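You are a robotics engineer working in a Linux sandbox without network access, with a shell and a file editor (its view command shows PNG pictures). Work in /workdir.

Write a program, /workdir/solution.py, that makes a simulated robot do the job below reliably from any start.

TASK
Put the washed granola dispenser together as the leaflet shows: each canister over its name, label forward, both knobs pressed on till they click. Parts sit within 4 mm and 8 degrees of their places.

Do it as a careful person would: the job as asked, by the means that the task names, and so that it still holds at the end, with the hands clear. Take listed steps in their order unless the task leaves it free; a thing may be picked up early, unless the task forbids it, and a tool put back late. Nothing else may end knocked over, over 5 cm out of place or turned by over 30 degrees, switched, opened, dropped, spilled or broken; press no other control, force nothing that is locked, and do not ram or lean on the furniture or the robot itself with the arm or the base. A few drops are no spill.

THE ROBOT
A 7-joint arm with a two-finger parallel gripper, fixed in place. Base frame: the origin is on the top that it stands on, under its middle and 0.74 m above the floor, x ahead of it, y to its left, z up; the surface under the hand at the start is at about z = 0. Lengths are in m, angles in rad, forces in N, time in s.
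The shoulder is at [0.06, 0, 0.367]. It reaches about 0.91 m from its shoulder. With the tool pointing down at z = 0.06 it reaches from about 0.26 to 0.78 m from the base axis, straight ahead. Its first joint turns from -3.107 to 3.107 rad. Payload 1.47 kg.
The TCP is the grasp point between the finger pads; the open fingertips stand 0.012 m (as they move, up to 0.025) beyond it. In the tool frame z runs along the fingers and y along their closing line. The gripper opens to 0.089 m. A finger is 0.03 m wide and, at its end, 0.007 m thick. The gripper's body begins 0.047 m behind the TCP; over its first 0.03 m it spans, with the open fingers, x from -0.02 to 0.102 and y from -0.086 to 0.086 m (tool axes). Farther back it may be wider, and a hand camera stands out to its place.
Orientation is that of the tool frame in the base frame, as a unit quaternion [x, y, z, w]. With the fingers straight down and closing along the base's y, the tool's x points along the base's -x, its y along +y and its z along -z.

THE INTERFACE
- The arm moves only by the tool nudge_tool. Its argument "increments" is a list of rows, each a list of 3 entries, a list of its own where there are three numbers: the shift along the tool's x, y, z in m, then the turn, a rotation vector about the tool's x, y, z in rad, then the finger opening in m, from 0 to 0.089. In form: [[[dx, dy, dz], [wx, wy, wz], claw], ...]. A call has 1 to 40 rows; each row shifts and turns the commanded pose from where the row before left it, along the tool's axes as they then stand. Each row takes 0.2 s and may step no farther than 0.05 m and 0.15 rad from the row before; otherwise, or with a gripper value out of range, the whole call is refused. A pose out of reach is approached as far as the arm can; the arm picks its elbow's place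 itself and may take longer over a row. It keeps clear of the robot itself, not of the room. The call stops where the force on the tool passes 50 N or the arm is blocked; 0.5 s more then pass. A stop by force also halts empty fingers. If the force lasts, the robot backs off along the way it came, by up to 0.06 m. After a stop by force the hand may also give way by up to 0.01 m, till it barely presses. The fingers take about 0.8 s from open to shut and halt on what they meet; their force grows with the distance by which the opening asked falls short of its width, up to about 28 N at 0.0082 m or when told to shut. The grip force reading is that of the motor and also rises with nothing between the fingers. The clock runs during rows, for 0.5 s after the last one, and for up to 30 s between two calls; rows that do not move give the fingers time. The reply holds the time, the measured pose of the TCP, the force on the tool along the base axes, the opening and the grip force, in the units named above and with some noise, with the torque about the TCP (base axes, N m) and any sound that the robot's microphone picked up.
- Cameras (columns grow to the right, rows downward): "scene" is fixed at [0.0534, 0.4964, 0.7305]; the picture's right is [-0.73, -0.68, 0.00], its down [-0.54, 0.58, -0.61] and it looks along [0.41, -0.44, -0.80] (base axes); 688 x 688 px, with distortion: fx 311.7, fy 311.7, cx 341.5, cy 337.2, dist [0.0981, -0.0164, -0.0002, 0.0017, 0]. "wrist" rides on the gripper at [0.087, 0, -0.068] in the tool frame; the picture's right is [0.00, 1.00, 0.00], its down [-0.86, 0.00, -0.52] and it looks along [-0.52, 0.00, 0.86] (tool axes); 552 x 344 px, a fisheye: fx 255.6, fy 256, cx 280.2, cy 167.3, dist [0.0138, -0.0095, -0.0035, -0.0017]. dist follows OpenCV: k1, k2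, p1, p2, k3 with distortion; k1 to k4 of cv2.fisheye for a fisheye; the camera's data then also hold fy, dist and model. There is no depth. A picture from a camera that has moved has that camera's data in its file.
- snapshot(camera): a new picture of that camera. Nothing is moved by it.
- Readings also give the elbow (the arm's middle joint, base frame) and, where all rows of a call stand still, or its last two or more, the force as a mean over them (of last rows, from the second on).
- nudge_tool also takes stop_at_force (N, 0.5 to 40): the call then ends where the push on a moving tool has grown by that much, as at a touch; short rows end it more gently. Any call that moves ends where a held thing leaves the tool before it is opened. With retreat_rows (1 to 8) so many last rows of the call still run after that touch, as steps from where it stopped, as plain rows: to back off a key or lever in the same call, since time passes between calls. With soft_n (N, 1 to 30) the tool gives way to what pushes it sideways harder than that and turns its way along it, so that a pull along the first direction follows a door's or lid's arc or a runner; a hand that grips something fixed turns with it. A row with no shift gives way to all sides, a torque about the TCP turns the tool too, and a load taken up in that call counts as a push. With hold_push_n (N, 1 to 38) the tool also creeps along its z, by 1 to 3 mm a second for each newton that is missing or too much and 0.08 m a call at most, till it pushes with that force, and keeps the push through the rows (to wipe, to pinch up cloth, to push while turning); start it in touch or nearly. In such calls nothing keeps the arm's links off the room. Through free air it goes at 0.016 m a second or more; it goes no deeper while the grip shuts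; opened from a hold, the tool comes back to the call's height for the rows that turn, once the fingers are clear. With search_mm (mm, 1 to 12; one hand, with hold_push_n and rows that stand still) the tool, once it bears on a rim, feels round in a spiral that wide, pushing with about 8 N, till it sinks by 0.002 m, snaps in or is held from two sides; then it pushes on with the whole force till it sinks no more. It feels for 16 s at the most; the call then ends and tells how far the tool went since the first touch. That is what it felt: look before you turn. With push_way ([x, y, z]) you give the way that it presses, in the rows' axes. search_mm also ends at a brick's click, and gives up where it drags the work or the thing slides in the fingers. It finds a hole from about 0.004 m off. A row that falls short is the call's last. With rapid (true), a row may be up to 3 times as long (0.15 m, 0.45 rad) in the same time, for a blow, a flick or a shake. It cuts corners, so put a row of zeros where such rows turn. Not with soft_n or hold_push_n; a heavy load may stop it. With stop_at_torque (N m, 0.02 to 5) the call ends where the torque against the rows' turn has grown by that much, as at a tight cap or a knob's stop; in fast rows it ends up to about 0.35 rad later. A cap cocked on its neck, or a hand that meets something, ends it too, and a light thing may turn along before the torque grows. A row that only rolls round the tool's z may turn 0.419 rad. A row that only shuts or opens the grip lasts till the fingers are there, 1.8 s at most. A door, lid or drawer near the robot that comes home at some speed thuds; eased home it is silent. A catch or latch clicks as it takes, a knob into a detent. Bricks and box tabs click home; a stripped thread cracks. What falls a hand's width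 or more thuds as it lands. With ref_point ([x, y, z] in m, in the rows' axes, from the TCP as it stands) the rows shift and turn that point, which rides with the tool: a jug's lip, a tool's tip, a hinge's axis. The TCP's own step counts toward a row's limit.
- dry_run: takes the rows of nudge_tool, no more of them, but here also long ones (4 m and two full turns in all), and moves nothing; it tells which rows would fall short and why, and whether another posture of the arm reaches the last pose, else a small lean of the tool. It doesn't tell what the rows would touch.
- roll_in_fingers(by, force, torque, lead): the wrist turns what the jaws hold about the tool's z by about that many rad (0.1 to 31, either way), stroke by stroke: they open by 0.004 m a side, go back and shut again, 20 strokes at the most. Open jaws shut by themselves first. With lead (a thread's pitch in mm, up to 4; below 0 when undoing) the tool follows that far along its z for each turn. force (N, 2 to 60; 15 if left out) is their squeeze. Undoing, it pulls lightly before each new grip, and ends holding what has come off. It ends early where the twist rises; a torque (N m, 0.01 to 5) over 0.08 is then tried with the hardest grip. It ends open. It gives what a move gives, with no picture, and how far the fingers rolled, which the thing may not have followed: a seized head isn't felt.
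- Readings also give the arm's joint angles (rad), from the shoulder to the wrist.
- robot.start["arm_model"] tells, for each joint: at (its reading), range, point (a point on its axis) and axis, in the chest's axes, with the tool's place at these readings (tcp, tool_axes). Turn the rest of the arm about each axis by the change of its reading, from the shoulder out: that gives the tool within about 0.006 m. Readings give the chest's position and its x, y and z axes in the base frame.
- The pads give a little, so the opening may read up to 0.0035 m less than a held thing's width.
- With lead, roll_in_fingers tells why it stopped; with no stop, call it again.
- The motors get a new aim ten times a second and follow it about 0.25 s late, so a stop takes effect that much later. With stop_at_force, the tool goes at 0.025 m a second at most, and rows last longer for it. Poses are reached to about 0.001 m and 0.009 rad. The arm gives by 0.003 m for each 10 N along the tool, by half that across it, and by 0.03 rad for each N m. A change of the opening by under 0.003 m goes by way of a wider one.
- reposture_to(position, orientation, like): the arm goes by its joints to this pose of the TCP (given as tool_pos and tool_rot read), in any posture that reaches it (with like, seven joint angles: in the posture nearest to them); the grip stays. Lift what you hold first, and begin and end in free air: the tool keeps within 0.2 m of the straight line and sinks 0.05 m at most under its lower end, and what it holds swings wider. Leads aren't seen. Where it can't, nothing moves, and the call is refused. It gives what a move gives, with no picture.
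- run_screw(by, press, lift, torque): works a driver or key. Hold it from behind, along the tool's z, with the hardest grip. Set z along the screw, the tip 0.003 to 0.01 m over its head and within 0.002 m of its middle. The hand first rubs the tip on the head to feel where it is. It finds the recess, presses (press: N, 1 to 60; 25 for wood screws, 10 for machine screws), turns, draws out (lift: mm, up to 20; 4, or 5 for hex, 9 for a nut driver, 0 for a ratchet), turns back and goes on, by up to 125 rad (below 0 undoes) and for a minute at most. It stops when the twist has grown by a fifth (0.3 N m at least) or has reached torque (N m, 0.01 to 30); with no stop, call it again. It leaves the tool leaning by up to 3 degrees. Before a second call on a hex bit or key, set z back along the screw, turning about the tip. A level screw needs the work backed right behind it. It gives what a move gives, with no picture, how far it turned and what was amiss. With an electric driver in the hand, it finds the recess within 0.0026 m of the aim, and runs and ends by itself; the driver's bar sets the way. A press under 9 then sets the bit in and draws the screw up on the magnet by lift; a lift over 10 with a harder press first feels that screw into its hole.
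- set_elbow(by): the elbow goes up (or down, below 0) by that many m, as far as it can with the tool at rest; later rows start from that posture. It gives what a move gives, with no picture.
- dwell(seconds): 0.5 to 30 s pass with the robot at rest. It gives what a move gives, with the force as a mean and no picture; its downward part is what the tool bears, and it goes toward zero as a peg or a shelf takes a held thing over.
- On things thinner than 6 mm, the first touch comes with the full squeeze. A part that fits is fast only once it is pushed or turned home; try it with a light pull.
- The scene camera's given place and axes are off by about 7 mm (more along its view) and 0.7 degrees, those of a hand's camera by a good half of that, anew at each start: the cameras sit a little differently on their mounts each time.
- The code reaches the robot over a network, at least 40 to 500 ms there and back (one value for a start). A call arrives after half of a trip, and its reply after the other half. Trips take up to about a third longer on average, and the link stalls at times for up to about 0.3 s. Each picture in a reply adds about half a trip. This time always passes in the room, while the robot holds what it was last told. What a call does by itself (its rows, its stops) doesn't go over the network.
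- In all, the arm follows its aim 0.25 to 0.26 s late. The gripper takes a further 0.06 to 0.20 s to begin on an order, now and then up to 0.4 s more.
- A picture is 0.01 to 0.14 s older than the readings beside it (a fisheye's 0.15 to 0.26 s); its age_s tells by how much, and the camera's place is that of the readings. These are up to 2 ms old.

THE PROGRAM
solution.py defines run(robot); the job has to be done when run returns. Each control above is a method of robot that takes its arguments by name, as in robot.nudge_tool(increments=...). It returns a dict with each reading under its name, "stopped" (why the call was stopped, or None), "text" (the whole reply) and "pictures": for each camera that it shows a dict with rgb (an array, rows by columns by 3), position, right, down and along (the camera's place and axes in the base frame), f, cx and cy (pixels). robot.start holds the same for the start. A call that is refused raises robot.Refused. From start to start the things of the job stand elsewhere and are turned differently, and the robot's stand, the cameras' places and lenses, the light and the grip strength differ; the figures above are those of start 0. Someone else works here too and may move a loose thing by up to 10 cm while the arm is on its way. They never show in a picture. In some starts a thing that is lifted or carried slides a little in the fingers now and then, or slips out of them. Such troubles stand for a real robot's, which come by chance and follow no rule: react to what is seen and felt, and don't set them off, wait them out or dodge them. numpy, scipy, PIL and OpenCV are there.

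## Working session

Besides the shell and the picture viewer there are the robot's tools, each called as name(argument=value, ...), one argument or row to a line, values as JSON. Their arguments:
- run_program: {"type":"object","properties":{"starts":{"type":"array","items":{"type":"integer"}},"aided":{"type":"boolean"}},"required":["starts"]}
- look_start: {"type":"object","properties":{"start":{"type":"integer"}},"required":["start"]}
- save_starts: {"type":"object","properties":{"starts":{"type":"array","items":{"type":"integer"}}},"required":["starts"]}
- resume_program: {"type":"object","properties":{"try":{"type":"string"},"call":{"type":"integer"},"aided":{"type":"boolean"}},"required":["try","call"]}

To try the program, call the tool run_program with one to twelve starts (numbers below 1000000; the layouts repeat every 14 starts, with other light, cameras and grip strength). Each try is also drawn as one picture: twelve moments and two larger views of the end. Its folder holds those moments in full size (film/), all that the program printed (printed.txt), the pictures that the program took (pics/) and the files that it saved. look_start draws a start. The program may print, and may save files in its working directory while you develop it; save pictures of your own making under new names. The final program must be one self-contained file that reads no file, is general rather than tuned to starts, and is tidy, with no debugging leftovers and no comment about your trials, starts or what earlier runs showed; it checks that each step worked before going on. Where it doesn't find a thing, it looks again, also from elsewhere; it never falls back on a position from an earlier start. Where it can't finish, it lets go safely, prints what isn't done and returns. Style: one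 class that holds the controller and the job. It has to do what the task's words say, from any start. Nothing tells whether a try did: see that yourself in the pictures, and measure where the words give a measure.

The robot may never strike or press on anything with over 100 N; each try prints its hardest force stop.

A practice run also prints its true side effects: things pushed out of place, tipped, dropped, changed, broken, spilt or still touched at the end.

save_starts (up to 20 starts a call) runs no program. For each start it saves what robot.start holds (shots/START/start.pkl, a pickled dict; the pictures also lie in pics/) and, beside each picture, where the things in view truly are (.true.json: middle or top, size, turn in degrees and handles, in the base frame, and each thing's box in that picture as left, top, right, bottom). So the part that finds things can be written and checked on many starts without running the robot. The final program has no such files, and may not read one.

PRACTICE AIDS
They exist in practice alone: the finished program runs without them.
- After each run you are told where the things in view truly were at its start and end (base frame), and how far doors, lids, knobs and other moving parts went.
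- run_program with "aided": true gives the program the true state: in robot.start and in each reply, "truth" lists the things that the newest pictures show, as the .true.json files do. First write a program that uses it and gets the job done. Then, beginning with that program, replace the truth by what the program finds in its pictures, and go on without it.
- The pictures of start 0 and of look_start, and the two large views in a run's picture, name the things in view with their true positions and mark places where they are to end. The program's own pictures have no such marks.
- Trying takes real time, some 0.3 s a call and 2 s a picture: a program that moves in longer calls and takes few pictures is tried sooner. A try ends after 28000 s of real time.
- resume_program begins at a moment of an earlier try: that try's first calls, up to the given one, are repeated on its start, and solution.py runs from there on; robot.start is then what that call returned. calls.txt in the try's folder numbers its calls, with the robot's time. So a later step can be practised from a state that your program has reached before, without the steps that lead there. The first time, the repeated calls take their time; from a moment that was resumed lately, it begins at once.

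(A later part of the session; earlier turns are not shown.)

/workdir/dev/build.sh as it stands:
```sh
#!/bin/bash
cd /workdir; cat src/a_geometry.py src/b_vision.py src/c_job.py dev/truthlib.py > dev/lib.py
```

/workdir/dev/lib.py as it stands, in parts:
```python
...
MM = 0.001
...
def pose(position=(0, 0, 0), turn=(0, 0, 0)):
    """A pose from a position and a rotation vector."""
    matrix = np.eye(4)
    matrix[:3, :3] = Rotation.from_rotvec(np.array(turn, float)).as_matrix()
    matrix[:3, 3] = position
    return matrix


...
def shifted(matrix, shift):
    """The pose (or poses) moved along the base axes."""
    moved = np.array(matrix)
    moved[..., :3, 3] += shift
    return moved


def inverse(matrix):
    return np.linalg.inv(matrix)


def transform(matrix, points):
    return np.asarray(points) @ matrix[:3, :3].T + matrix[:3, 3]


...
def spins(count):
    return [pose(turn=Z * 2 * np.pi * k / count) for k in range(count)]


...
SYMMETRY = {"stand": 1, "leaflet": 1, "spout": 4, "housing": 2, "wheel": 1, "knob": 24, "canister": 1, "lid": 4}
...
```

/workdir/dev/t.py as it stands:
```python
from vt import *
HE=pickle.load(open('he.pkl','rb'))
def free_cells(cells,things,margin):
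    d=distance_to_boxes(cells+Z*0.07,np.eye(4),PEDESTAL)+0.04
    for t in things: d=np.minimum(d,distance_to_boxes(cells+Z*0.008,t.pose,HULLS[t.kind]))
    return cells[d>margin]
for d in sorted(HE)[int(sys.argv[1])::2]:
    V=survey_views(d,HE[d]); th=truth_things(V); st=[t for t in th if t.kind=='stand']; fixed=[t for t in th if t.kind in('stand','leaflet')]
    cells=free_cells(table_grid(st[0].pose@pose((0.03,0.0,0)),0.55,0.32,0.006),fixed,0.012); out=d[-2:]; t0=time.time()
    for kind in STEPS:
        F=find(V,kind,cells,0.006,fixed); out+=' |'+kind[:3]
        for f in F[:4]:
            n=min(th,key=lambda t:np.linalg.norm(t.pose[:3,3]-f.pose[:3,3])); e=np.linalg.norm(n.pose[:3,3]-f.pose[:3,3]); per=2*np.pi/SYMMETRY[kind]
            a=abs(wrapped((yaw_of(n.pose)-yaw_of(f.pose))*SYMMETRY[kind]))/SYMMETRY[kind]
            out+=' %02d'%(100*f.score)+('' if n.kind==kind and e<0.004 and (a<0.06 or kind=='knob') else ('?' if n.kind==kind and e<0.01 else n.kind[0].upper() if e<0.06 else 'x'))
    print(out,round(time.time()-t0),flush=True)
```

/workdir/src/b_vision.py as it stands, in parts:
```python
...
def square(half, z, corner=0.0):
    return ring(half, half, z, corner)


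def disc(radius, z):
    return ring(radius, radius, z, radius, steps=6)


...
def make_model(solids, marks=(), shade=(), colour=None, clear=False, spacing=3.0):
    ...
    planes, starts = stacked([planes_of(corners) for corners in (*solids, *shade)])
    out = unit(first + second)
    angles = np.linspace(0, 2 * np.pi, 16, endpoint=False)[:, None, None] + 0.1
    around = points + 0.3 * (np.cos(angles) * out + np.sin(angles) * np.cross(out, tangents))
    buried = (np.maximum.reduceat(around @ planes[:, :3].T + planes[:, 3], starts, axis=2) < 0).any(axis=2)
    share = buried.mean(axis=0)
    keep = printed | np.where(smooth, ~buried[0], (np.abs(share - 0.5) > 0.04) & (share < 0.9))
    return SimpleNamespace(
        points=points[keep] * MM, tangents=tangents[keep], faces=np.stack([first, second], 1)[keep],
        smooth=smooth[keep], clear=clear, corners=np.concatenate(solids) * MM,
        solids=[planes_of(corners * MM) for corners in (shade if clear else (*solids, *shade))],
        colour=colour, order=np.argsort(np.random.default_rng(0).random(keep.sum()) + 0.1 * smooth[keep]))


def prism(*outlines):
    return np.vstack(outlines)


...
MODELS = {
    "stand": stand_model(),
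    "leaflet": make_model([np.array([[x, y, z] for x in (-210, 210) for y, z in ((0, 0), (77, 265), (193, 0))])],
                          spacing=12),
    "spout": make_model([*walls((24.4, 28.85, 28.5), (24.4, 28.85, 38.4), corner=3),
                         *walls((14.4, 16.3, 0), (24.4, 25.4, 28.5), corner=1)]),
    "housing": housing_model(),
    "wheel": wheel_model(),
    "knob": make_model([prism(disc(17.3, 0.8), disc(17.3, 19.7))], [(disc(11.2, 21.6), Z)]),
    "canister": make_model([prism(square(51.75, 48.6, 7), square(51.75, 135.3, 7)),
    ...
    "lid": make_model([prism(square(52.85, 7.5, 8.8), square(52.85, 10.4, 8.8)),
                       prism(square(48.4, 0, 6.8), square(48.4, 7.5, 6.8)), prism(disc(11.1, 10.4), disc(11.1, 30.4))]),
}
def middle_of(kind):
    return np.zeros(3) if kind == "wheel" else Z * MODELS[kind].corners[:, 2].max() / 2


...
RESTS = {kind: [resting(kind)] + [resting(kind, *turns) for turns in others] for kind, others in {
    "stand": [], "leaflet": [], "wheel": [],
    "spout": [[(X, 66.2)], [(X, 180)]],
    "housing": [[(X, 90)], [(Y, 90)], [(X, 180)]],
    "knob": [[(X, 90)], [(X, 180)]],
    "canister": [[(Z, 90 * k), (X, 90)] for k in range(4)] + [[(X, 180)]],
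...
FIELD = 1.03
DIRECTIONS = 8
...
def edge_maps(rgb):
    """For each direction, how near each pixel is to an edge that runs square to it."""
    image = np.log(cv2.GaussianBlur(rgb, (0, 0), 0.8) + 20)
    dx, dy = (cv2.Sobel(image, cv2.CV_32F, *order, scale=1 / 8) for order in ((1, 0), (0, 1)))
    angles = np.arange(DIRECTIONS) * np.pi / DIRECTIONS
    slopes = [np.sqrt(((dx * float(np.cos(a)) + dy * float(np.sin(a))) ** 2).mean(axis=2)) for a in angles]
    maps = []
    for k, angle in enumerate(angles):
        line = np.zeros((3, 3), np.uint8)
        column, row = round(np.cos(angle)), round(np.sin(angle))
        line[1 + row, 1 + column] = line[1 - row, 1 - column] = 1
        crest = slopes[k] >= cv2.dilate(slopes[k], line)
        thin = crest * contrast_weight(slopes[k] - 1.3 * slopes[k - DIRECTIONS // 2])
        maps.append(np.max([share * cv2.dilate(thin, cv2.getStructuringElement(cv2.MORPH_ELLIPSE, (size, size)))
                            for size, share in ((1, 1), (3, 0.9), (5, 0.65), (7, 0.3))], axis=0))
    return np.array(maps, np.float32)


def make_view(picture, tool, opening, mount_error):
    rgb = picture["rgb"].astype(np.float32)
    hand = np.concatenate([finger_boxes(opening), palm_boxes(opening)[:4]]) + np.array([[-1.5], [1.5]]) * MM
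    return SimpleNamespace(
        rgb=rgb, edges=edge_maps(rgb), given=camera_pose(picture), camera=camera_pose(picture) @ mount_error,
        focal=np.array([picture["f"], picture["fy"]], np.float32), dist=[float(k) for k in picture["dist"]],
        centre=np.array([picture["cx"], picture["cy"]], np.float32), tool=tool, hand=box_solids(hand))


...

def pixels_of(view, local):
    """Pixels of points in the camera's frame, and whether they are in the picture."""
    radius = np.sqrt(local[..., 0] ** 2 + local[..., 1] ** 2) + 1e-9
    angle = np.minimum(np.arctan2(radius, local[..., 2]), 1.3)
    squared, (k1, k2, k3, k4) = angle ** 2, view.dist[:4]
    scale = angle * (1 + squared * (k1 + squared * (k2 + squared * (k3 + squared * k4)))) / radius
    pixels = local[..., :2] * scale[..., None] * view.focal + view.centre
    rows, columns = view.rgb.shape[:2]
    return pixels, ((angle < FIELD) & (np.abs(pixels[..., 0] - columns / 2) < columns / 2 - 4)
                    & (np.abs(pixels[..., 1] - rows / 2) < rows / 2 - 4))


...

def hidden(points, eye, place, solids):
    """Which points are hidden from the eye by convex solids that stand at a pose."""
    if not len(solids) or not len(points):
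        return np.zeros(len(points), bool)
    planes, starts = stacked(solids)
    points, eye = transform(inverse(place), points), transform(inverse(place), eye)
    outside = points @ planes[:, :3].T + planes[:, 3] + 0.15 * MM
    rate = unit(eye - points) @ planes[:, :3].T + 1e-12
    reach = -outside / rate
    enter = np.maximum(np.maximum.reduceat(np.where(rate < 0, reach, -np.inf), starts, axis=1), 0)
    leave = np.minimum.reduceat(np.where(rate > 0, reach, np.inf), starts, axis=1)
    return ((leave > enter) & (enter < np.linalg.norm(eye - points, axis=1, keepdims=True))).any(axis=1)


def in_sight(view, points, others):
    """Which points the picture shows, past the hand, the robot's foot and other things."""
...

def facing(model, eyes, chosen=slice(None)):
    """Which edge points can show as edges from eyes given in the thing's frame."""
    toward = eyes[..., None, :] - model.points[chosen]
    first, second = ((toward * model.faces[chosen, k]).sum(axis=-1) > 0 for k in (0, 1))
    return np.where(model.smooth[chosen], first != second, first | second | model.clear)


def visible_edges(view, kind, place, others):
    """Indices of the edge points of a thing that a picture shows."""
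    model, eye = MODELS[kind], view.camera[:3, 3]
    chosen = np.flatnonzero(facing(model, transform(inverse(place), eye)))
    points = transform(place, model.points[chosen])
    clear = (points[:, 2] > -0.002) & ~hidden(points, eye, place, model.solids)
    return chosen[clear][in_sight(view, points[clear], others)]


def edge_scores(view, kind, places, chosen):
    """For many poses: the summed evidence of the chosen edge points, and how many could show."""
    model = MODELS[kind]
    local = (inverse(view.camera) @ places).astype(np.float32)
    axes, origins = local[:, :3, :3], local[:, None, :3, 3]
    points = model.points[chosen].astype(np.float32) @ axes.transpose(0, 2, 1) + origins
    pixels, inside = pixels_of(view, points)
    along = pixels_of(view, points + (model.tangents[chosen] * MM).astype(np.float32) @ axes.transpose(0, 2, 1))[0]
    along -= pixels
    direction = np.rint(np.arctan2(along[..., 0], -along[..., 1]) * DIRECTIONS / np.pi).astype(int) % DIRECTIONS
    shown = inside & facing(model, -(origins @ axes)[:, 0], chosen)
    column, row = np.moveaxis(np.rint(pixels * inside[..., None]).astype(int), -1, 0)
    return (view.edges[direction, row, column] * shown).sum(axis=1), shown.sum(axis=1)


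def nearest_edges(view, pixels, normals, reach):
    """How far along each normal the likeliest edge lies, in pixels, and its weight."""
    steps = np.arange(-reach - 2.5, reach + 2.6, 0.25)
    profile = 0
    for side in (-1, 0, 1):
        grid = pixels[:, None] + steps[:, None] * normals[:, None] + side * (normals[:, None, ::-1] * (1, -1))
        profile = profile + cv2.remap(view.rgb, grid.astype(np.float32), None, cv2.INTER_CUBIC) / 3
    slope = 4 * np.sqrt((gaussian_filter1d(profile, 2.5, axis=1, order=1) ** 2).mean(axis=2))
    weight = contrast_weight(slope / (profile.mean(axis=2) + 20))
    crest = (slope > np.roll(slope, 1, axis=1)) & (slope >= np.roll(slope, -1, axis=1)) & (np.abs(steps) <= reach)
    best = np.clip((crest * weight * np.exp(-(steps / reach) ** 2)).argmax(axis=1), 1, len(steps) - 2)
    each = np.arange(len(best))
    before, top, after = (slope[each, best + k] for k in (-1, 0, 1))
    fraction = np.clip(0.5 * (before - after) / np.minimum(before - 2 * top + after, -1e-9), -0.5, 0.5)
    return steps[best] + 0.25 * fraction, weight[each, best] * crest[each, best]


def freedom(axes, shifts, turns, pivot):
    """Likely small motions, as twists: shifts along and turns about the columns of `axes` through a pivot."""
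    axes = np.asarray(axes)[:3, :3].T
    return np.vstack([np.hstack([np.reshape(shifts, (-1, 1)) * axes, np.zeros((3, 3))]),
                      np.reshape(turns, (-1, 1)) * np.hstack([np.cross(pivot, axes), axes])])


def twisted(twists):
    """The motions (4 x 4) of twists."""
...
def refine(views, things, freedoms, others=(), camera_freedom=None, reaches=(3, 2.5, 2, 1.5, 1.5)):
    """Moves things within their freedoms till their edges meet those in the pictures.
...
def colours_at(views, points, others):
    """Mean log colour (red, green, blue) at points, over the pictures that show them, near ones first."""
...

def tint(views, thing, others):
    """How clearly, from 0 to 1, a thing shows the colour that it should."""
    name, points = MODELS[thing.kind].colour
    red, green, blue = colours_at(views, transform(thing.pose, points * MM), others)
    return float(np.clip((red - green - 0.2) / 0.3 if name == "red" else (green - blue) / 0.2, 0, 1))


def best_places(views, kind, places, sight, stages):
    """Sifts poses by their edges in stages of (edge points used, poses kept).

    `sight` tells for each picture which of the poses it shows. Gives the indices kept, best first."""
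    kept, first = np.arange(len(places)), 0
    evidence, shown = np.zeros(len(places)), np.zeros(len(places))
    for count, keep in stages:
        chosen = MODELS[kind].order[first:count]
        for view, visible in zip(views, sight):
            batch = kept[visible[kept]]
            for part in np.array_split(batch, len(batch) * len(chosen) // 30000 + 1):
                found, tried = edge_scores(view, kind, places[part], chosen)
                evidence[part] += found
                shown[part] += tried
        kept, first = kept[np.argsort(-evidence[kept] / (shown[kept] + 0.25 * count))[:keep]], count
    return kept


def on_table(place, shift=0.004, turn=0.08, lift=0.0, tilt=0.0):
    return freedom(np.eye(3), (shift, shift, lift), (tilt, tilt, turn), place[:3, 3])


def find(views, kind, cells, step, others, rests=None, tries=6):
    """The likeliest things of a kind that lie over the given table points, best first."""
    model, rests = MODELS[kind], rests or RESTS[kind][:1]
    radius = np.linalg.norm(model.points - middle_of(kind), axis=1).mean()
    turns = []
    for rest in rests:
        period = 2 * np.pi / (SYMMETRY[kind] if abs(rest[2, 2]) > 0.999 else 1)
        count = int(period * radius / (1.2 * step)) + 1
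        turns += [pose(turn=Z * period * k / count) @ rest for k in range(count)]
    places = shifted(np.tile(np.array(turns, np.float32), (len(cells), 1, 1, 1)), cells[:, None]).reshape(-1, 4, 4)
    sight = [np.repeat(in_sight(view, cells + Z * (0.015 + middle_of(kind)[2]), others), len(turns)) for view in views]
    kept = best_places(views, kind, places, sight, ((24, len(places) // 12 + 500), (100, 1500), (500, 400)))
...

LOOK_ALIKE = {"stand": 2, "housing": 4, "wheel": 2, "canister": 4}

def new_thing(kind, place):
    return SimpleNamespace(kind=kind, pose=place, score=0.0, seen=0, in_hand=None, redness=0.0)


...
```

```bash
cd /workdir; python - <<'E'
s=open('src/b_vision.py').read()
a=s.index("def pixels_of(view"); b=s.index("def hidden(")
s=s[:a]+'''def pixels_of(view, x, y, z):
    """Columns and rows of points in the camera's frame, and whether they are in the picture."""
    radius = np.sqrt(x * x + y * y) + 1e-9
    angle = np.minimum(np.arctan2(radius, z), 1.3)
    squared, (k1, k2, k3, k4) = angle * angle, view.dist[:4]
    scale = angle * (1 + squared * (k1 + squared * (k2 + squared * (k3 + squared * k4)))) / radius
    column, row = x * scale * view.focal[0] + view.centre[0], y * scale * view.focal[1] + view.centre[1]
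    height, width = view.rgb.shape[:2]
    return column, row, (angle < FIELD) & (column > 4) & (column < width - 5) & (row > 4) & (row < height - 5)


def project(view, points):
    column, row, inside = pixels_of(view, *transform(inverse(view.camera), points).T)
    return np.stack([column, row], axis=-1), inside


'''+s[b:]
a=s.index("def facing(model"); b=s.index("def visible_edges(")
s=s[:a]+'''def facing(model, eyes, chosen=slice(None)):
    """Which edge points can show as edges from eyes given in the thing's frame."""
    first, second = (eyes @ faces.T > (faces * model.points[chosen]).sum(axis=1)
                     for faces in model.faces[:, chosen])
    return (first ^ second) | (((first & second) | model.clear) & ~model.smooth[chosen])


'''+s[b:]
s=s.replace("faces=np.stack([first, second], 1)[keep]","faces=np.stack([first, second])[:, keep]")
a=s.index("def edge_scores("); b=s.index("def nearest_edges(")
s=s[:a]+'''def edge_scores(view, kind, places, chosen):
    """For many poses: the summed evidence of the chosen edge points, and how many could show."""
    model = MODELS[kind]
    local = (inverse(view.camera).astype(np.float32)[:3] @ places).transpose(1, 0, 2)
    x, y, z = local @ np.vstack([model.points[chosen].T, np.ones(len(chosen))]).astype(np.float32)
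    dx, dy, dz = local[..., :3] @ model.tangents[chosen].T.astype(np.float32)
    column, row, inside = pixels_of(view, x, y, z)
    distance = np.sqrt(x * x + y * y + z * z)
    receding = (dz + (x * dx + y * dy + z * dz) / distance) / (z + distance + 1e-6)
    direction = np.arctan2(dx - x * receding, y * receding - dy) * (DIRECTIONS / np.pi) + (DIRECTIONS + 0.5)
    height, width = view.rgb.shape[:2]
    index = ((direction.astype(np.int32) % DIRECTIONS * height + (row + 0.5).astype(np.int32)) * width
             + (column + 0.5).astype(np.int32))
    shown = inside & facing(model, -(local[..., :3] * local[..., 3:]).sum(axis=0), chosen)
    return (view.edges.take(index, mode="clip") * shown).sum(axis=1) / 255, shown.sum(axis=1)


'''+s[b:]
s=s.replace("return np.array(maps, np.float32)","return (255 * np.array(maps)).astype(np.uint8)")
s=s.replace('focal=np.array([picture["f"], picture["fy"]], np.float32)','focal=(float(picture["f"]), float(picture["fy"]))').replace('centre=np.array([picture["cx"], picture["cy"]], np.float32)','centre=(float(picture["cx"]), float(picture["cy"]))')
a=s.index("def tint(views"); b=s.index("LOOK_ALIKE = ")
s=s[:a]+'''def tint(views, thing, others):
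    """How clearly, from 0 to 1, a thing shows the colour that it should."""
    name, points = MODELS[thing.kind].colour
    red, green, blue = colours_at(views, transform(thing.pose, points * MM), others)
    if name == "dark":
        around = transform(pose(thing.pose[:3, 3] * (1, 1, 0)), disc(60, 0) * MM)
        clear = (colours_at(views, around, others)[1] - green - 0.3) / 0.4
    else:
        clear = (red - green - 0.2) / 0.3 if name == "red" else (green - blue) / 0.2
    return float(np.clip(clear, 0, 1))


def sift(views, kind, places, stages, sight=None, order=None):
    """Sifts poses by their edges in stages of (edge points used, poses kept), and gives the best first.

    `sight` tells for each picture which of the poses it shows, `order` which edge points to use."""
    places, kept, first = np.asarray(places, np.float32), np.arange(len(places)), 0
    evidence, shown = np.zeros(len(places)), np.zeros(len(places))
    for count, keep in stages:
        for k, view in enumerate(views):
            chosen = (MODELS[kind].order if order is None else order[k])[first:count]
            batch = kept if sight is None else kept[sight[k][kept]]
            for part in np.array_split(batch, len(batch) * len(chosen) // 16000 + 1):
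                found, tried = edge_scores(view, kind, places[part], chosen)
                evidence[part] += found
                shown[part] += tried
        kept, first = kept[np.argsort(-evidence[kept] / (shown[kept] + 0.25 * count + 1e-3))[:keep]], count
    return kept


def size_of(kind):
    return np.linalg.norm(MODELS[kind].points - middle_of(kind), axis=1).mean()


def on_table(place, shift=0.004, turn=0.08, lift=0.0, tilt=0.0):
    return freedom(np.eye(3), (shift, shift, lift), (tilt, tilt, turn), place[:3, 3])


def search_near(views, thing, basis, counts, others):
    """Moves a thing to the best of a grid of poses: `counts` steps each way along each twist of `basis`."""
    amounts = np.array(list(product(*[range(-count, count + 1) for count in counts])))
    amounts = amounts[np.argsort(np.abs(amounts).sum(axis=1), kind="stable")]
    places = twisted(amounts @ basis) @ thing.pose
    shuffle = np.random.default_rng(0).permutation
    order = [shuffle(visible_edges(view, thing.kind, thing.pose, others)) for view in views]
    thing.pose = places[sift(views, thing.kind, places, ((50, len(places) // 8 + 20), (400, 1)), order=order)[0]]


def fit_on_table(views, kind, place, step, others):
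    """Fits a thing from a rough pose, in each of the turns in which it looks nearly the same."""
    rough, variants = new_thing(kind, place), []
    search_near(views, rough, on_table(place, step / 3, step / 3 / size_of(kind)),
                (3, 3, 0, 0, 0, 0 if kind == "knob" and abs(place[2, 2]) > 0.999 else 3), others)
    for spin in spins(LOOK_ALIKE.get(kind, 1))[:LOOK_ALIKE.get(kind, 1) // SYMMETRY[kind] or 1]:
        thing = new_thing(kind, rough.pose @ spin)
        loose = 0.0 if abs(place[2, 2]) > 0.999 else 1.0
        refine(views, [thing], [on_table(thing.pose, lift=0.001 * loose, tilt=0.03 * loose)], others,
               reaches=(2.5, 2, 1.5))
        if MODELS[kind].colour:
            thing.score *= 0.5 + 0.5 * tint(views, thing, others)
        variants.append(thing)
    return max(variants, key=lambda thing: thing.score)


def find(views, kind, cells, step, others, rests=None, tries=4):
    """The likeliest things of a kind that lie over the given table points, best first."""
    radius, turns = size_of(kind), []
    for rest in rests or RESTS[kind][:1]:
        period = 2 * np.pi / (SYMMETRY[kind] if abs(rest[2, 2]) > 0.999 else 1)
        count = int(period * radius / (1.3 * step)) + 1
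        turns += [pose(turn=Z * period * k / count) @ rest for k in range(count)]
    sight = np.array([in_sight(view, cells + Z * (0.015 + middle_of(kind)[2]), others) for view in views])
    cells, sight, left = cells[sight.any(axis=0)], sight[:, sight.any(axis=0)], [np.zeros((0, 4, 4))]
    for turn in turns if len(cells) else ():
        places = shifted(np.tile(turn.astype(np.float32), (len(cells), 1, 1)), cells)
        left.append(places[sift(views, kind, places, ((20, len(cells) // 12 + 50), (80, 60)), sight)])
    left, found = np.concatenate(left).astype(float), []
    middles = left[:, :3, :3] @ middle_of(kind) + left[:, :3, 3]
    order = sift(views, kind, left, ((400, len(left)),), [in_sight(view, middles + Z * 0.015, others) for view in views])
    while len(order) and len(found) < tries:
        found.append(fit_on_table(views, kind, left[order[0]], step, others))
        order = order[np.linalg.norm(middles[order] - middles[order[0]], axis=1) > max(0.6 * radius, 0.015)]
    return sorted(found, key=lambda thing: -thing.score)


'''+s[b:]
s=s.replace("(24.4, 25.4, 28.5), corner=1)])","(24.4, 25.4, 28.5), corner=1)], colour=(\"dark\", square(17, 30)))")
s=s.replace("[(disc(11.2, 21.6), Z)])","[(disc(11.2, 21.6), Z)],\n                       colour=(\"dark\", disc(14, 10)))")
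s=s.replace("prism(disc(11.1, 10.4), disc(11.1, 30.4))])","prism(disc(11.1, 10.4), disc(11.1, 30.4))],\n                      colour=(\"dark\", square(32, 8)))")
s=s.replace("disc(60, 0) * MM","disc(1.9 * size_of(thing.kind) / MM, 0) * MM")
open('src/b_vision.py','w').write(s)
E
dev/build.sh; cd dev;  (python t.py 0 > o0.txt 2>&1 & python t.py 1 > o1.txt 2>&1; wait); cat o0.txt o1.txt
```

```text
14 |spo 66 61 25H 25H |hou 75 74 50H 44S |whe 76 74 22H 21H |kno 83 78 25S 24S |can 62 56 22C 15H |lid 86 75 18H 17C 26
16 |spo 58 58 32H 24H |hou 64 64 38S 36H |whe 76 74 25H 22H |kno 76 69 22S 20S |can 56 48 14H 13H |lid 83 61 32H 26x 24
18 |spo 69 64 37H 29H |hou 73 73 52S 49S |whe 79 77 28S 23S |kno 84 82 28S 25S |can 57 39 20C 13H |lid 85 78 20W 15S 28
20 |spo 60 60 26H 23H |hou 69 65 43S 40S |whe 76 72 23H 22H |kno 79 57 45W 24S |can 56 52 31H 09x |lid 82 67 20H 15H 23
22 |spo 58 57 30H 23H |hou 67 62 39S 39S |whe 73 73 23H 20H |kno 74 72 22S 16L |can 60 52 13L 12S |lid 84 78 17x 17S 22
24 |spo 59 58 33H 33H |hou 73 72 42S 41S |whe 77 74 23H 22H |kno 79 77 22S 22S |can 57 53 28H 20H |lid 83 69 18H 16H 18
26 |spo 50 48 24H 18H |hou 57 55 33S 32S |whe 69 64 19H 18S |kno 71 52 18S 17L |can 54 47 14H 11H |lid 73 62 20H 16x 17
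31 |spo 69 62 34H 31H |hou 75 72 46S 45H |whe 80 77 44W 23S |kno 84 78 25S 19L |can 62 58 26x 24x |lid 86 83 20K 12H 24
15 |spo 62 62 29H 23H |hou 73 66 39S 38S |whe 77 77 23S 22S |kno 80 77 18L 18L |can 59 50 24x 19L |lid 73 72 22L 15L 20
17 |spo 66 60 32H 32H |hou 76 69 47H 44S |whe 78 78 22S 21H |kno 76 73 23S 23S |can 61 57 17H 17x |lid 86 76 18C 13H 28
19 |spo 57 56 31H 22H |hou 68 67 39S 35S |whe 72 72 20S 20S |kno 75 73 21S 16L |can 53 48 17H 14C |lid 79 78 17H 15L 26
21 |spo 62 55 29H 26H |hou 68 64 43S 42S |whe 76 72 21H 19H |kno 77 64 21S 18L |can 59 51 23L 13x |lid 82 68 25S 16L 23
23 |spo 53 45 24H 22H |hou 66 63 37S 33S |whe 74 71 42W 21H |kno 66 63 18L 18S |can 47 46 27x 16K |lid 84 59 47L 11K 26
25 |spo 51 49 41H 23H |hou 64 63 41H 40S |whe 70 68 23H 19H |kno 72 71 45W 22S |can 54 45 21x 14L |lid 69 68 35H 23L 19
27 |spo 46 42 21H 20H |hou 55 52 32S 31S |whe 75 73 48W 18S |kno 59 43 17L 17S |can 46 42 16x 12S |lid 80 73 19x 17C 19
32 |spo 67 60 32H 25H |hou 72 71 51S 46S |whe 78 77 22S 20S |kno 82 75 25S 23S |can 63 56 31C 14H |lid 83 81 26S 18H 22
```

```bash
cd /workdir; ls; ls src dev runs; wc -l src/*.py; cat src/a_geometry.py
```

```text
dev
log.txt
pics
runs
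shots
solution.py
src
start0
v
dev:
base.py
build.sh
cam.py
dims.json
dims.py
e1.py
e2.py
e3.py
e4.py
fit.py
h1.py
h2.py
h3.py
h4.py
he.pkl
he4.npy
lib.py
models.py
o0.txt
o1.txt
par4.pkl
pv.py
show.py
t.py
t2.py
truthlib.py
vt.py

runs:
002_start1
003_start4
004_start4
005_start4
006_start4
007_start12
008_start12
009_start0
010_start0
011_start14
011_start15
011_start16
011_start17
011_start18
011_start19
011_start20
012_start21
012_start22
012_start23
012_start24
012_start25
012_start26
012_start27
012_start29
012_start31
012_start32

src:
a_geometry.py
b_vision.py
c_job.py
  293 src/a_geometry.py
  480 src/b_vision.py
  269 src/c_job.py
 1042 total
"""Assembles the granola dispenser: spouts, housings, wheels, knobs, canisters, lids."""
from itertools import product
from types import SimpleNamespace

import cv2
import numpy as np
from scipy.ndimage import gaussian_filter1d
from scipy.spatial import ConvexHull
from scipy.spatial.transform import Rotation

MM = 0.001
X, Y, Z = np.eye(3)


# ---------------------------------------------------------------- poses (4 x 4 matrices)

def pose(position=(0, 0, 0), turn=(0, 0, 0)):
    """A pose from a position and a rotation vector."""
    matrix = np.eye(4)
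    matrix[:3, :3] = Rotation.from_rotvec(np.array(turn, float)).as_matrix()
    matrix[:3, 3] = position
    return matrix


def pose_from_axes(position, x, y, z):
    matrix = np.eye(4)
    matrix[:3] = np.column_stack([x, y, z, position])
    return matrix


def shifted(matrix, shift):
    """The pose (or poses) moved along the base axes."""
    moved = np.array(matrix)
    moved[..., :3, 3] += shift
    return moved


def inverse(matrix):
    return np.linalg.inv(matrix)


def transform(matrix, points):
    return np.asarray(points) @ matrix[:3, :3].T + matrix[:3, 3]


def turn_of(matrix):
    return Rotation.from_matrix(matrix[..., :3, :3]).as_rotvec()


def yaw_of(matrix):
    return np.arctan2(matrix[1, 0], matrix[0, 0])


def gap_between(first, second):
    """Distance and angle between two poses."""
    change = inverse(first) @ second
    return np.linalg.norm(change[:3, 3]), np.linalg.norm(turn_of(change))


def unit(vectors):
    vectors = np.asarray(vectors, float)
    return vectors / (np.linalg.norm(vectors, axis=-1, keepdims=True) + 1e-12)


def wrapped(angles):
    return (angles + np.pi) % (2 * np.pi) - np.pi


def spins(count):
    return [pose(turn=Z * 2 * np.pi * k / count) for k in range(count)]


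def boxes(*limits):
    """Boxes given as (x0, x1, y0, y1, z0, z1) in mm, as low and high corners in m."""
    spans = np.sort(np.array(limits, float).reshape(-1, 3, 2), axis=2)
    return spans.transpose(0, 2, 1) * MM


def box_points(solids, spacing):
    """Points on the faces of boxes."""
    points = []
    for low, high in solids:
        ticks = [np.linspace(a, b, int(np.ceil((b - a) / spacing)) + 1) for a, b in zip(low, high)]
        grid = np.array(list(product(*ticks)))
        points.append(grid[(np.isclose(grid, low) | np.isclose(grid, high)).any(axis=1)])
    return np.concatenate(points)


def distance_to_boxes(points, place, solids):
    """Signed distance from points to the nearest of some boxes that stand at a pose."""
    local = (points - place[:3, 3]) @ place[:3, :3]
    nearest = np.full(points.shape[:-1], np.inf)
    for low, high in solids:
        out = np.maximum(low - local, local - high)
        distance = np.linalg.norm(np.maximum(out, 0), axis=-1) + np.minimum(out.max(axis=-1), 0)
        nearest = np.minimum(nearest, distance)
    return nearest


# ---------------------------------------------------------------- the robot's shape

FULL_OPENING = 0.089
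PEDESTAL = boxes((-141, 141, -132, 216, 62, 101), (-115, 115, -75, 155, 0, 62), (-160, -60, 120, 220, 0, 1200))
BASE_COLUMN_RADIUS = 0.07


def fingertip_reach(opening):
    """How far the fingertips stand beyond the TCP."""
    return np.interp(opening, [0.02, 0.036, 0.058, 0.07, 0.089], [0.025, 0.0245, 0.0216, 0.0188, 0.0123])


def finger_boxes(opening):
    half, tip = opening / 2 / MM, fingertip_reach(opening) / MM
    return boxes(*[limits for s in (-1, 1) for limits in (
        (-15, 15, s * half, s * (half + 7), tip - 10, tip),
        (-15, 15, s * half, s * (half + 11.5), tip - 45, tip - 10))])


def palm_boxes(opening):
    """The gripper behind its fingers: linkages, body, the box on its back and the camera."""
    half, tip = opening / 2 / MM, fingertip_reach(opening) / MM
    knuckle = np.interp(half, [0, 12, 29, 45], [52, 63, 75, 86])
    return boxes(*[limits for s in (-1, 1) for limits in (
        (-14, 14, s * max(half - 8, 0), s * (half + 24), tip - 62, tip - 45),
        (-9, 9, s * 20, s * knuckle, -85, tip - 60))],
        (-25, 25, -51, 51, -90, -46), (-35, 35, -48, 48, -150, -90), (-58, -30, -18, 18, -120, -78),
        (72, 106, -15, 15, -100, -62), (35, 75, -8, 8, -128, -90))


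# ---------------------------------------------------------------- the parts
# A part's origin is the middle of its foot as it lies on the table, its front is -y.
# A wheel's origin is the middle of its vanes, and its long shaft end points to the front.

CUP_X, CUP_Y, CUP_RIM = 0.072, -0.0018, 0.135
SHAFT_TIP = -0.0493
WHEEL_AXIS_HEIGHT = 0.0197
STEPS = ("spout", "housing", "wheel", "knob", "canister", "lid")

HULLS = {
    "stand": boxes((-145, 145, -74, 74, 0, 14), (-106, -38, -36, 32, 86, 135), (38, 106, -36, 32, 86, 135),
                   (-88, -56, 29, 45, 120, 160), (56, 88, 29, 45, 120, 160),
                   (-100, 100, 32, 53, 104, 123), (-18, 18, 35, 67, 0, 123)),
    "leaflet": boxes((-210, 210, 0, 190, 0, 70), (-210, 210, 18, 150, 70, 140),
                     (-210, 210, 36, 120, 140, 205), (-210, 210, 54, 100, 205, 268)),
    "spout": boxes((-29, 29, -29, 29, 20, 38), (-21, 21, -21, 21, 0, 20)),
    "housing": boxes((-29, 29, -29, 29, 0, 50)),
    "wheel": boxes((-22, 22, -24, 24, -19.5, 19.5), (-4, 4, -50, 30, -4, 4)),
    "knob": boxes((-17, 17, -17, 17, 0, 21)),
    "canister": boxes((-52, 52, -52, 52, 30, 135), (-36, 36, -36, 36, 0, 30)),
    "lid": boxes((-52, 52, -52, 52, 0, 12), (-11, 11, -11, 11, 12, 31)),
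}
SYMMETRY = {"stand": 1, "leaflet": 1, "spout": 4, "housing": 2, "wheel": 1, "knob": 24, "canister": 1, "lid": 4}

# Where each part ends, from the middle of its cup.
SEATS = {
    "spout": pose((0, 0, 0.0867)),
    "housing": pose((0, 0, 0.125)),
    "wheel": pose((0, 0, 0.15)),
    "knob": pose((0, -0.035, 0.15), X * np.pi / 2),
    "canister": pose((0, 0, 0.164)),
    "lid": pose((0, 0, 0.292)),
}
# How far from its seat a part waits for the last look, and how much wider the fingers open to let it go.
HOVER = {"spout": 0.06, "housing": 0.06, "wheel": 0.075, "knob": 0.06, "canister": 0.05, "lid": 0.05}
RELEASE = {"spout": 0.012, "housing": 0.012, "wheel": 0.012, "knob": 0.014, "canister": 0.02, "lid": 0.016}


def pinch(heading, lean, flipped, lowest, top, width, slack, centre=(0, 0), cost=0.0):
    """A grasp, in the part's frame, whose pads reach from the height `top` down to `lowest`.

    The fingers close level, square to `heading`, and lean toward it. The middle of the
    patch that the pads cover lies over `centre`. `slack` is how much wider they open."""
    ahead = np.array([np.cos(heading), np.sin(heading), 0])
    z = ahead * np.sin(lean) - Z * np.cos(lean)
    y = np.cross(Z, ahead) * (-1 if flipped else 1)
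    x = np.cross(y, z)
    pad = np.array([a * x - b * z for a in np.linspace(-0.015, 0.015, 31) for b in np.linspace(0, 0.04, 41)])
    lift = lowest - pad[:, 2].min()
    patch = pad[pad[:, 2] + lift <= top].mean(axis=0)
    tip = np.array([centre[0], centre[1], lift]) - ahead * (patch @ ahead)
    return SimpleNamespace(tool=pose_from_axes(tip - z * fingertip_reach(width), x, y, z), width=width,
                           slack=slack, lean=abs(lean), cost=cost)


def shaft_grasp(lean, flipped):
    """A grasp on the long end of a wheel's shaft that keeps the fingers outside the housing."""
    z = np.array([0, np.sin(lean), -np.cos(lean)])
    y = X * (-1 if flipped else 1)
    leading_corner = np.array([0, -0.0315, -0.008 + 0.012 * np.sin(lean)])
    tip = leading_corner - 0.015 * np.array([0, np.cos(lean), np.sin(lean)])
    return SimpleNamespace(tool=pose_from_axes(tip - z * fingertip_reach(0.007), np.cross(y, z), y, z), width=0.007,
                           slack=0.02, lean=abs(lean), cost=2 * (lean - 0.15) ** 2)


def grasps_of(kind):
    """The ways to hold a part, up to its symmetry."""
    quarter = np.pi / 2
    leans = np.radians([0, 8, 16, 24, 32, 40, 48, 55])
    found = []
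    for lean, flipped in product(leans, (False, True)):
        if kind == "spout":
            found.append(pinch(0, lean, flipped, 0.031, 0.038, 0.058, 0.022, cost=2 * lean ** 2))
        elif kind == "housing":
            found.append(pinch(quarter, lean, flipped, 0.029, 0.05, 0.058, 0.022, cost=lean ** 2))
            for along in (0,) if lean == 0 else (-0.016, 0.016):
                found.append(pinch(0, lean, flipped, 0.0385, 0.05, 0.058, 0.022, (along, 0), 1 + lean ** 2))
        elif kind == "wheel":
            if lean < 0.75:
                found.append(shaft_grasp(lean, flipped))
        elif kind == "knob":
            found.append(pinch(0, lean, flipped, 0.004, 0.019, 0.035, 0.022, cost=(lean - 0.5) ** 2))
        elif kind == "canister":
            for k, sign in product(range(4), (-1, 1)):
                wall = 0.051 * np.array([np.cos(k * quarter), np.sin(k * quarter)])
                found.append(pinch((k + sign) * quarter, lean, flipped, 0.105, 0.135, 0.003, 0.03, wall,
                                   2 * lean ** 2))
        else:
            for heading in np.radians([0, 15, 30, 45, 60, 75]):
                found.append(pinch(heading, lean, flipped, 0.0145, 0.029, 0.022, 0.024, cost=2 * lean ** 2))
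    return found


# ---------------------------------------------------------------- the arm's kinematics

def arm_from(start):
    model = start["arm_model"]
    chest = pose_from_axes(start["chest position"], *start["chest axes"])
    return SimpleNamespace(
        at=np.array(model["at"]), limits=np.array(model["range"]), points=transform(chest, model["point"]),
        axes=unit(np.array(model["axis"]) @ chest[:3, :3].T),
        tool=chest @ pose_from_axes(model["tcp"], *model["tool_axes"]))


def forward(arm, joints):
    """Tool poses, joint points and joint axes for rows of joint angles."""
    joints = np.atleast_2d(joints)
    chain = np.tile(np.eye(4), (len(joints), 1, 1))
    points, axes = [], []
    for k, (point, axis) in enumerate(zip(arm.points, arm.axes)):
        points.append(chain[:, :3, :3] @ point + chain[:, :3, 3])
        axes.append(chain[:, :3, :3] @ axis)
        cross = np.cross(np.eye(3), axis)
        angle = (joints[:, k] - arm.at[k])[:, None, None]
        link = np.tile(np.eye(4), (len(joints), 1, 1))
        link[:, :3, :3] += np.sin(angle) * cross + (1 - np.cos(angle)) * (cross @ cross)
        link[:, :3, 3] = point - link[:, :3, :3] @ point
        chain = chain @ link
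    return chain @ arm.tool, np.stack(points, 1), np.stack(axes, 1)


def solve_joints(arm, targets, seeds=None, rounds=30):
    """Joint angles for tool poses, with the elbow on top, and whether each pose is reached."""
    if seeds is None:
        wrist = targets[:, :3, 3] - 0.25 * targets[:, :3, 2] - arm.points[0]
        seeds = np.tile([0, 0.2, 0, 1.7, 0, 1.2, 0], (len(targets), 1))
        seeds[:, 0] = np.arctan2(wrist[:, 1], wrist[:, 0])
        rest = inverse(forward(arm, seeds)[0]) @ targets
        seeds[:, 6] = np.arctan2(rest[:, 1, 0] - rest[:, 0, 1], rest[:, 0, 0] + rest[:, 1, 1])
    joints = np.array(seeds, float)
    for _ in range(rounds):
        tools, points, axes = forward(arm, joints)
        error = np.hstack([targets[:, :3, 3] - tools[:, :3, 3], 0.3 * turn_of(targets @ inverse(tools))])
        jacobian = np.concatenate([np.cross(axes, tools[:, None, :3, 3] - points), 0.3 * axes], axis=2)
        jacobian[:, 2] = 0
        normal = jacobian.transpose(0, 2, 1) @ jacobian + 1e-4 * np.eye(6)
        step = (jacobian @ np.linalg.solve(normal, error[..., None]))[..., 0]
        joints += step * np.minimum(1, 0.3 / (np.abs(step).max(axis=1, keepdims=True) + 1e-9))
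        joints[:, 3] = np.maximum(joints[:, 3], 0.45)
    joints[:, 6] = wrapped(joints[:, 6])
    room = np.minimum(joints - arm.limits[:, 0], arm.limits[:, 1] - joints).min(axis=1)
    return joints, (np.linalg.norm(error, axis=1) < 0.001) & (room > 0.12)


def posture_cost(arm, joints):
    """High near joint limits, with the arm stretched or with the wrist straight."""
    room = np.minimum(joints - arm.limits[:, 0], arm.limits[:, 1] - joints)
    return (4 * (np.maximum(0.5 - room, 0) ** 2).sum(axis=1) + 4 * np.maximum(0.9 - joints[:, 3], 0) ** 2
            + 3 * np.maximum(0.5 - np.abs(joints[:, 5]), 0) ** 2 + 0.1 * joints[:, 4] ** 2)


def arm_spheres(arm, joints):
    """Centres and radii of spheres that cover the arm from the elbow to the flange."""
    tools, points, axes = forward(arm, joints)
    elbow, wrist = points[:, 3], points[:, 5]
    hinge, forearm, bend = axes[:, 3], axes[:, 4], axes[:, 5]
    spheres = [(elbow + side * hinge, 0.062) for side in (-0.09, -0.02, 0.04)]
    spheres += [(wrist - back * forearm + side * hinge, radius)
                for back, side, radius in ((0.3, -0.075, 0.065), (0.25, -0.045, 0.06), (0.2, -0.015, 0.055))]
    spheres += [(wrist - back * forearm + side * bend, radius) for back, side, radius in (
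        (0.15, 0, 0.05), (0.1, -0.008, 0.048), (0.05, -0.018, 0.048), (0, -0.022, 0.048), (0, 0.032, 0.05))]
    spheres += [(tools[:, :3, 3] - back * tools[:, :3, 2], 0.047) for back in (0.265, 0.22, 0.17)]
    centres, radii = zip(*spheres)
    return np.stack(centres, 1), np.array(radii)
```

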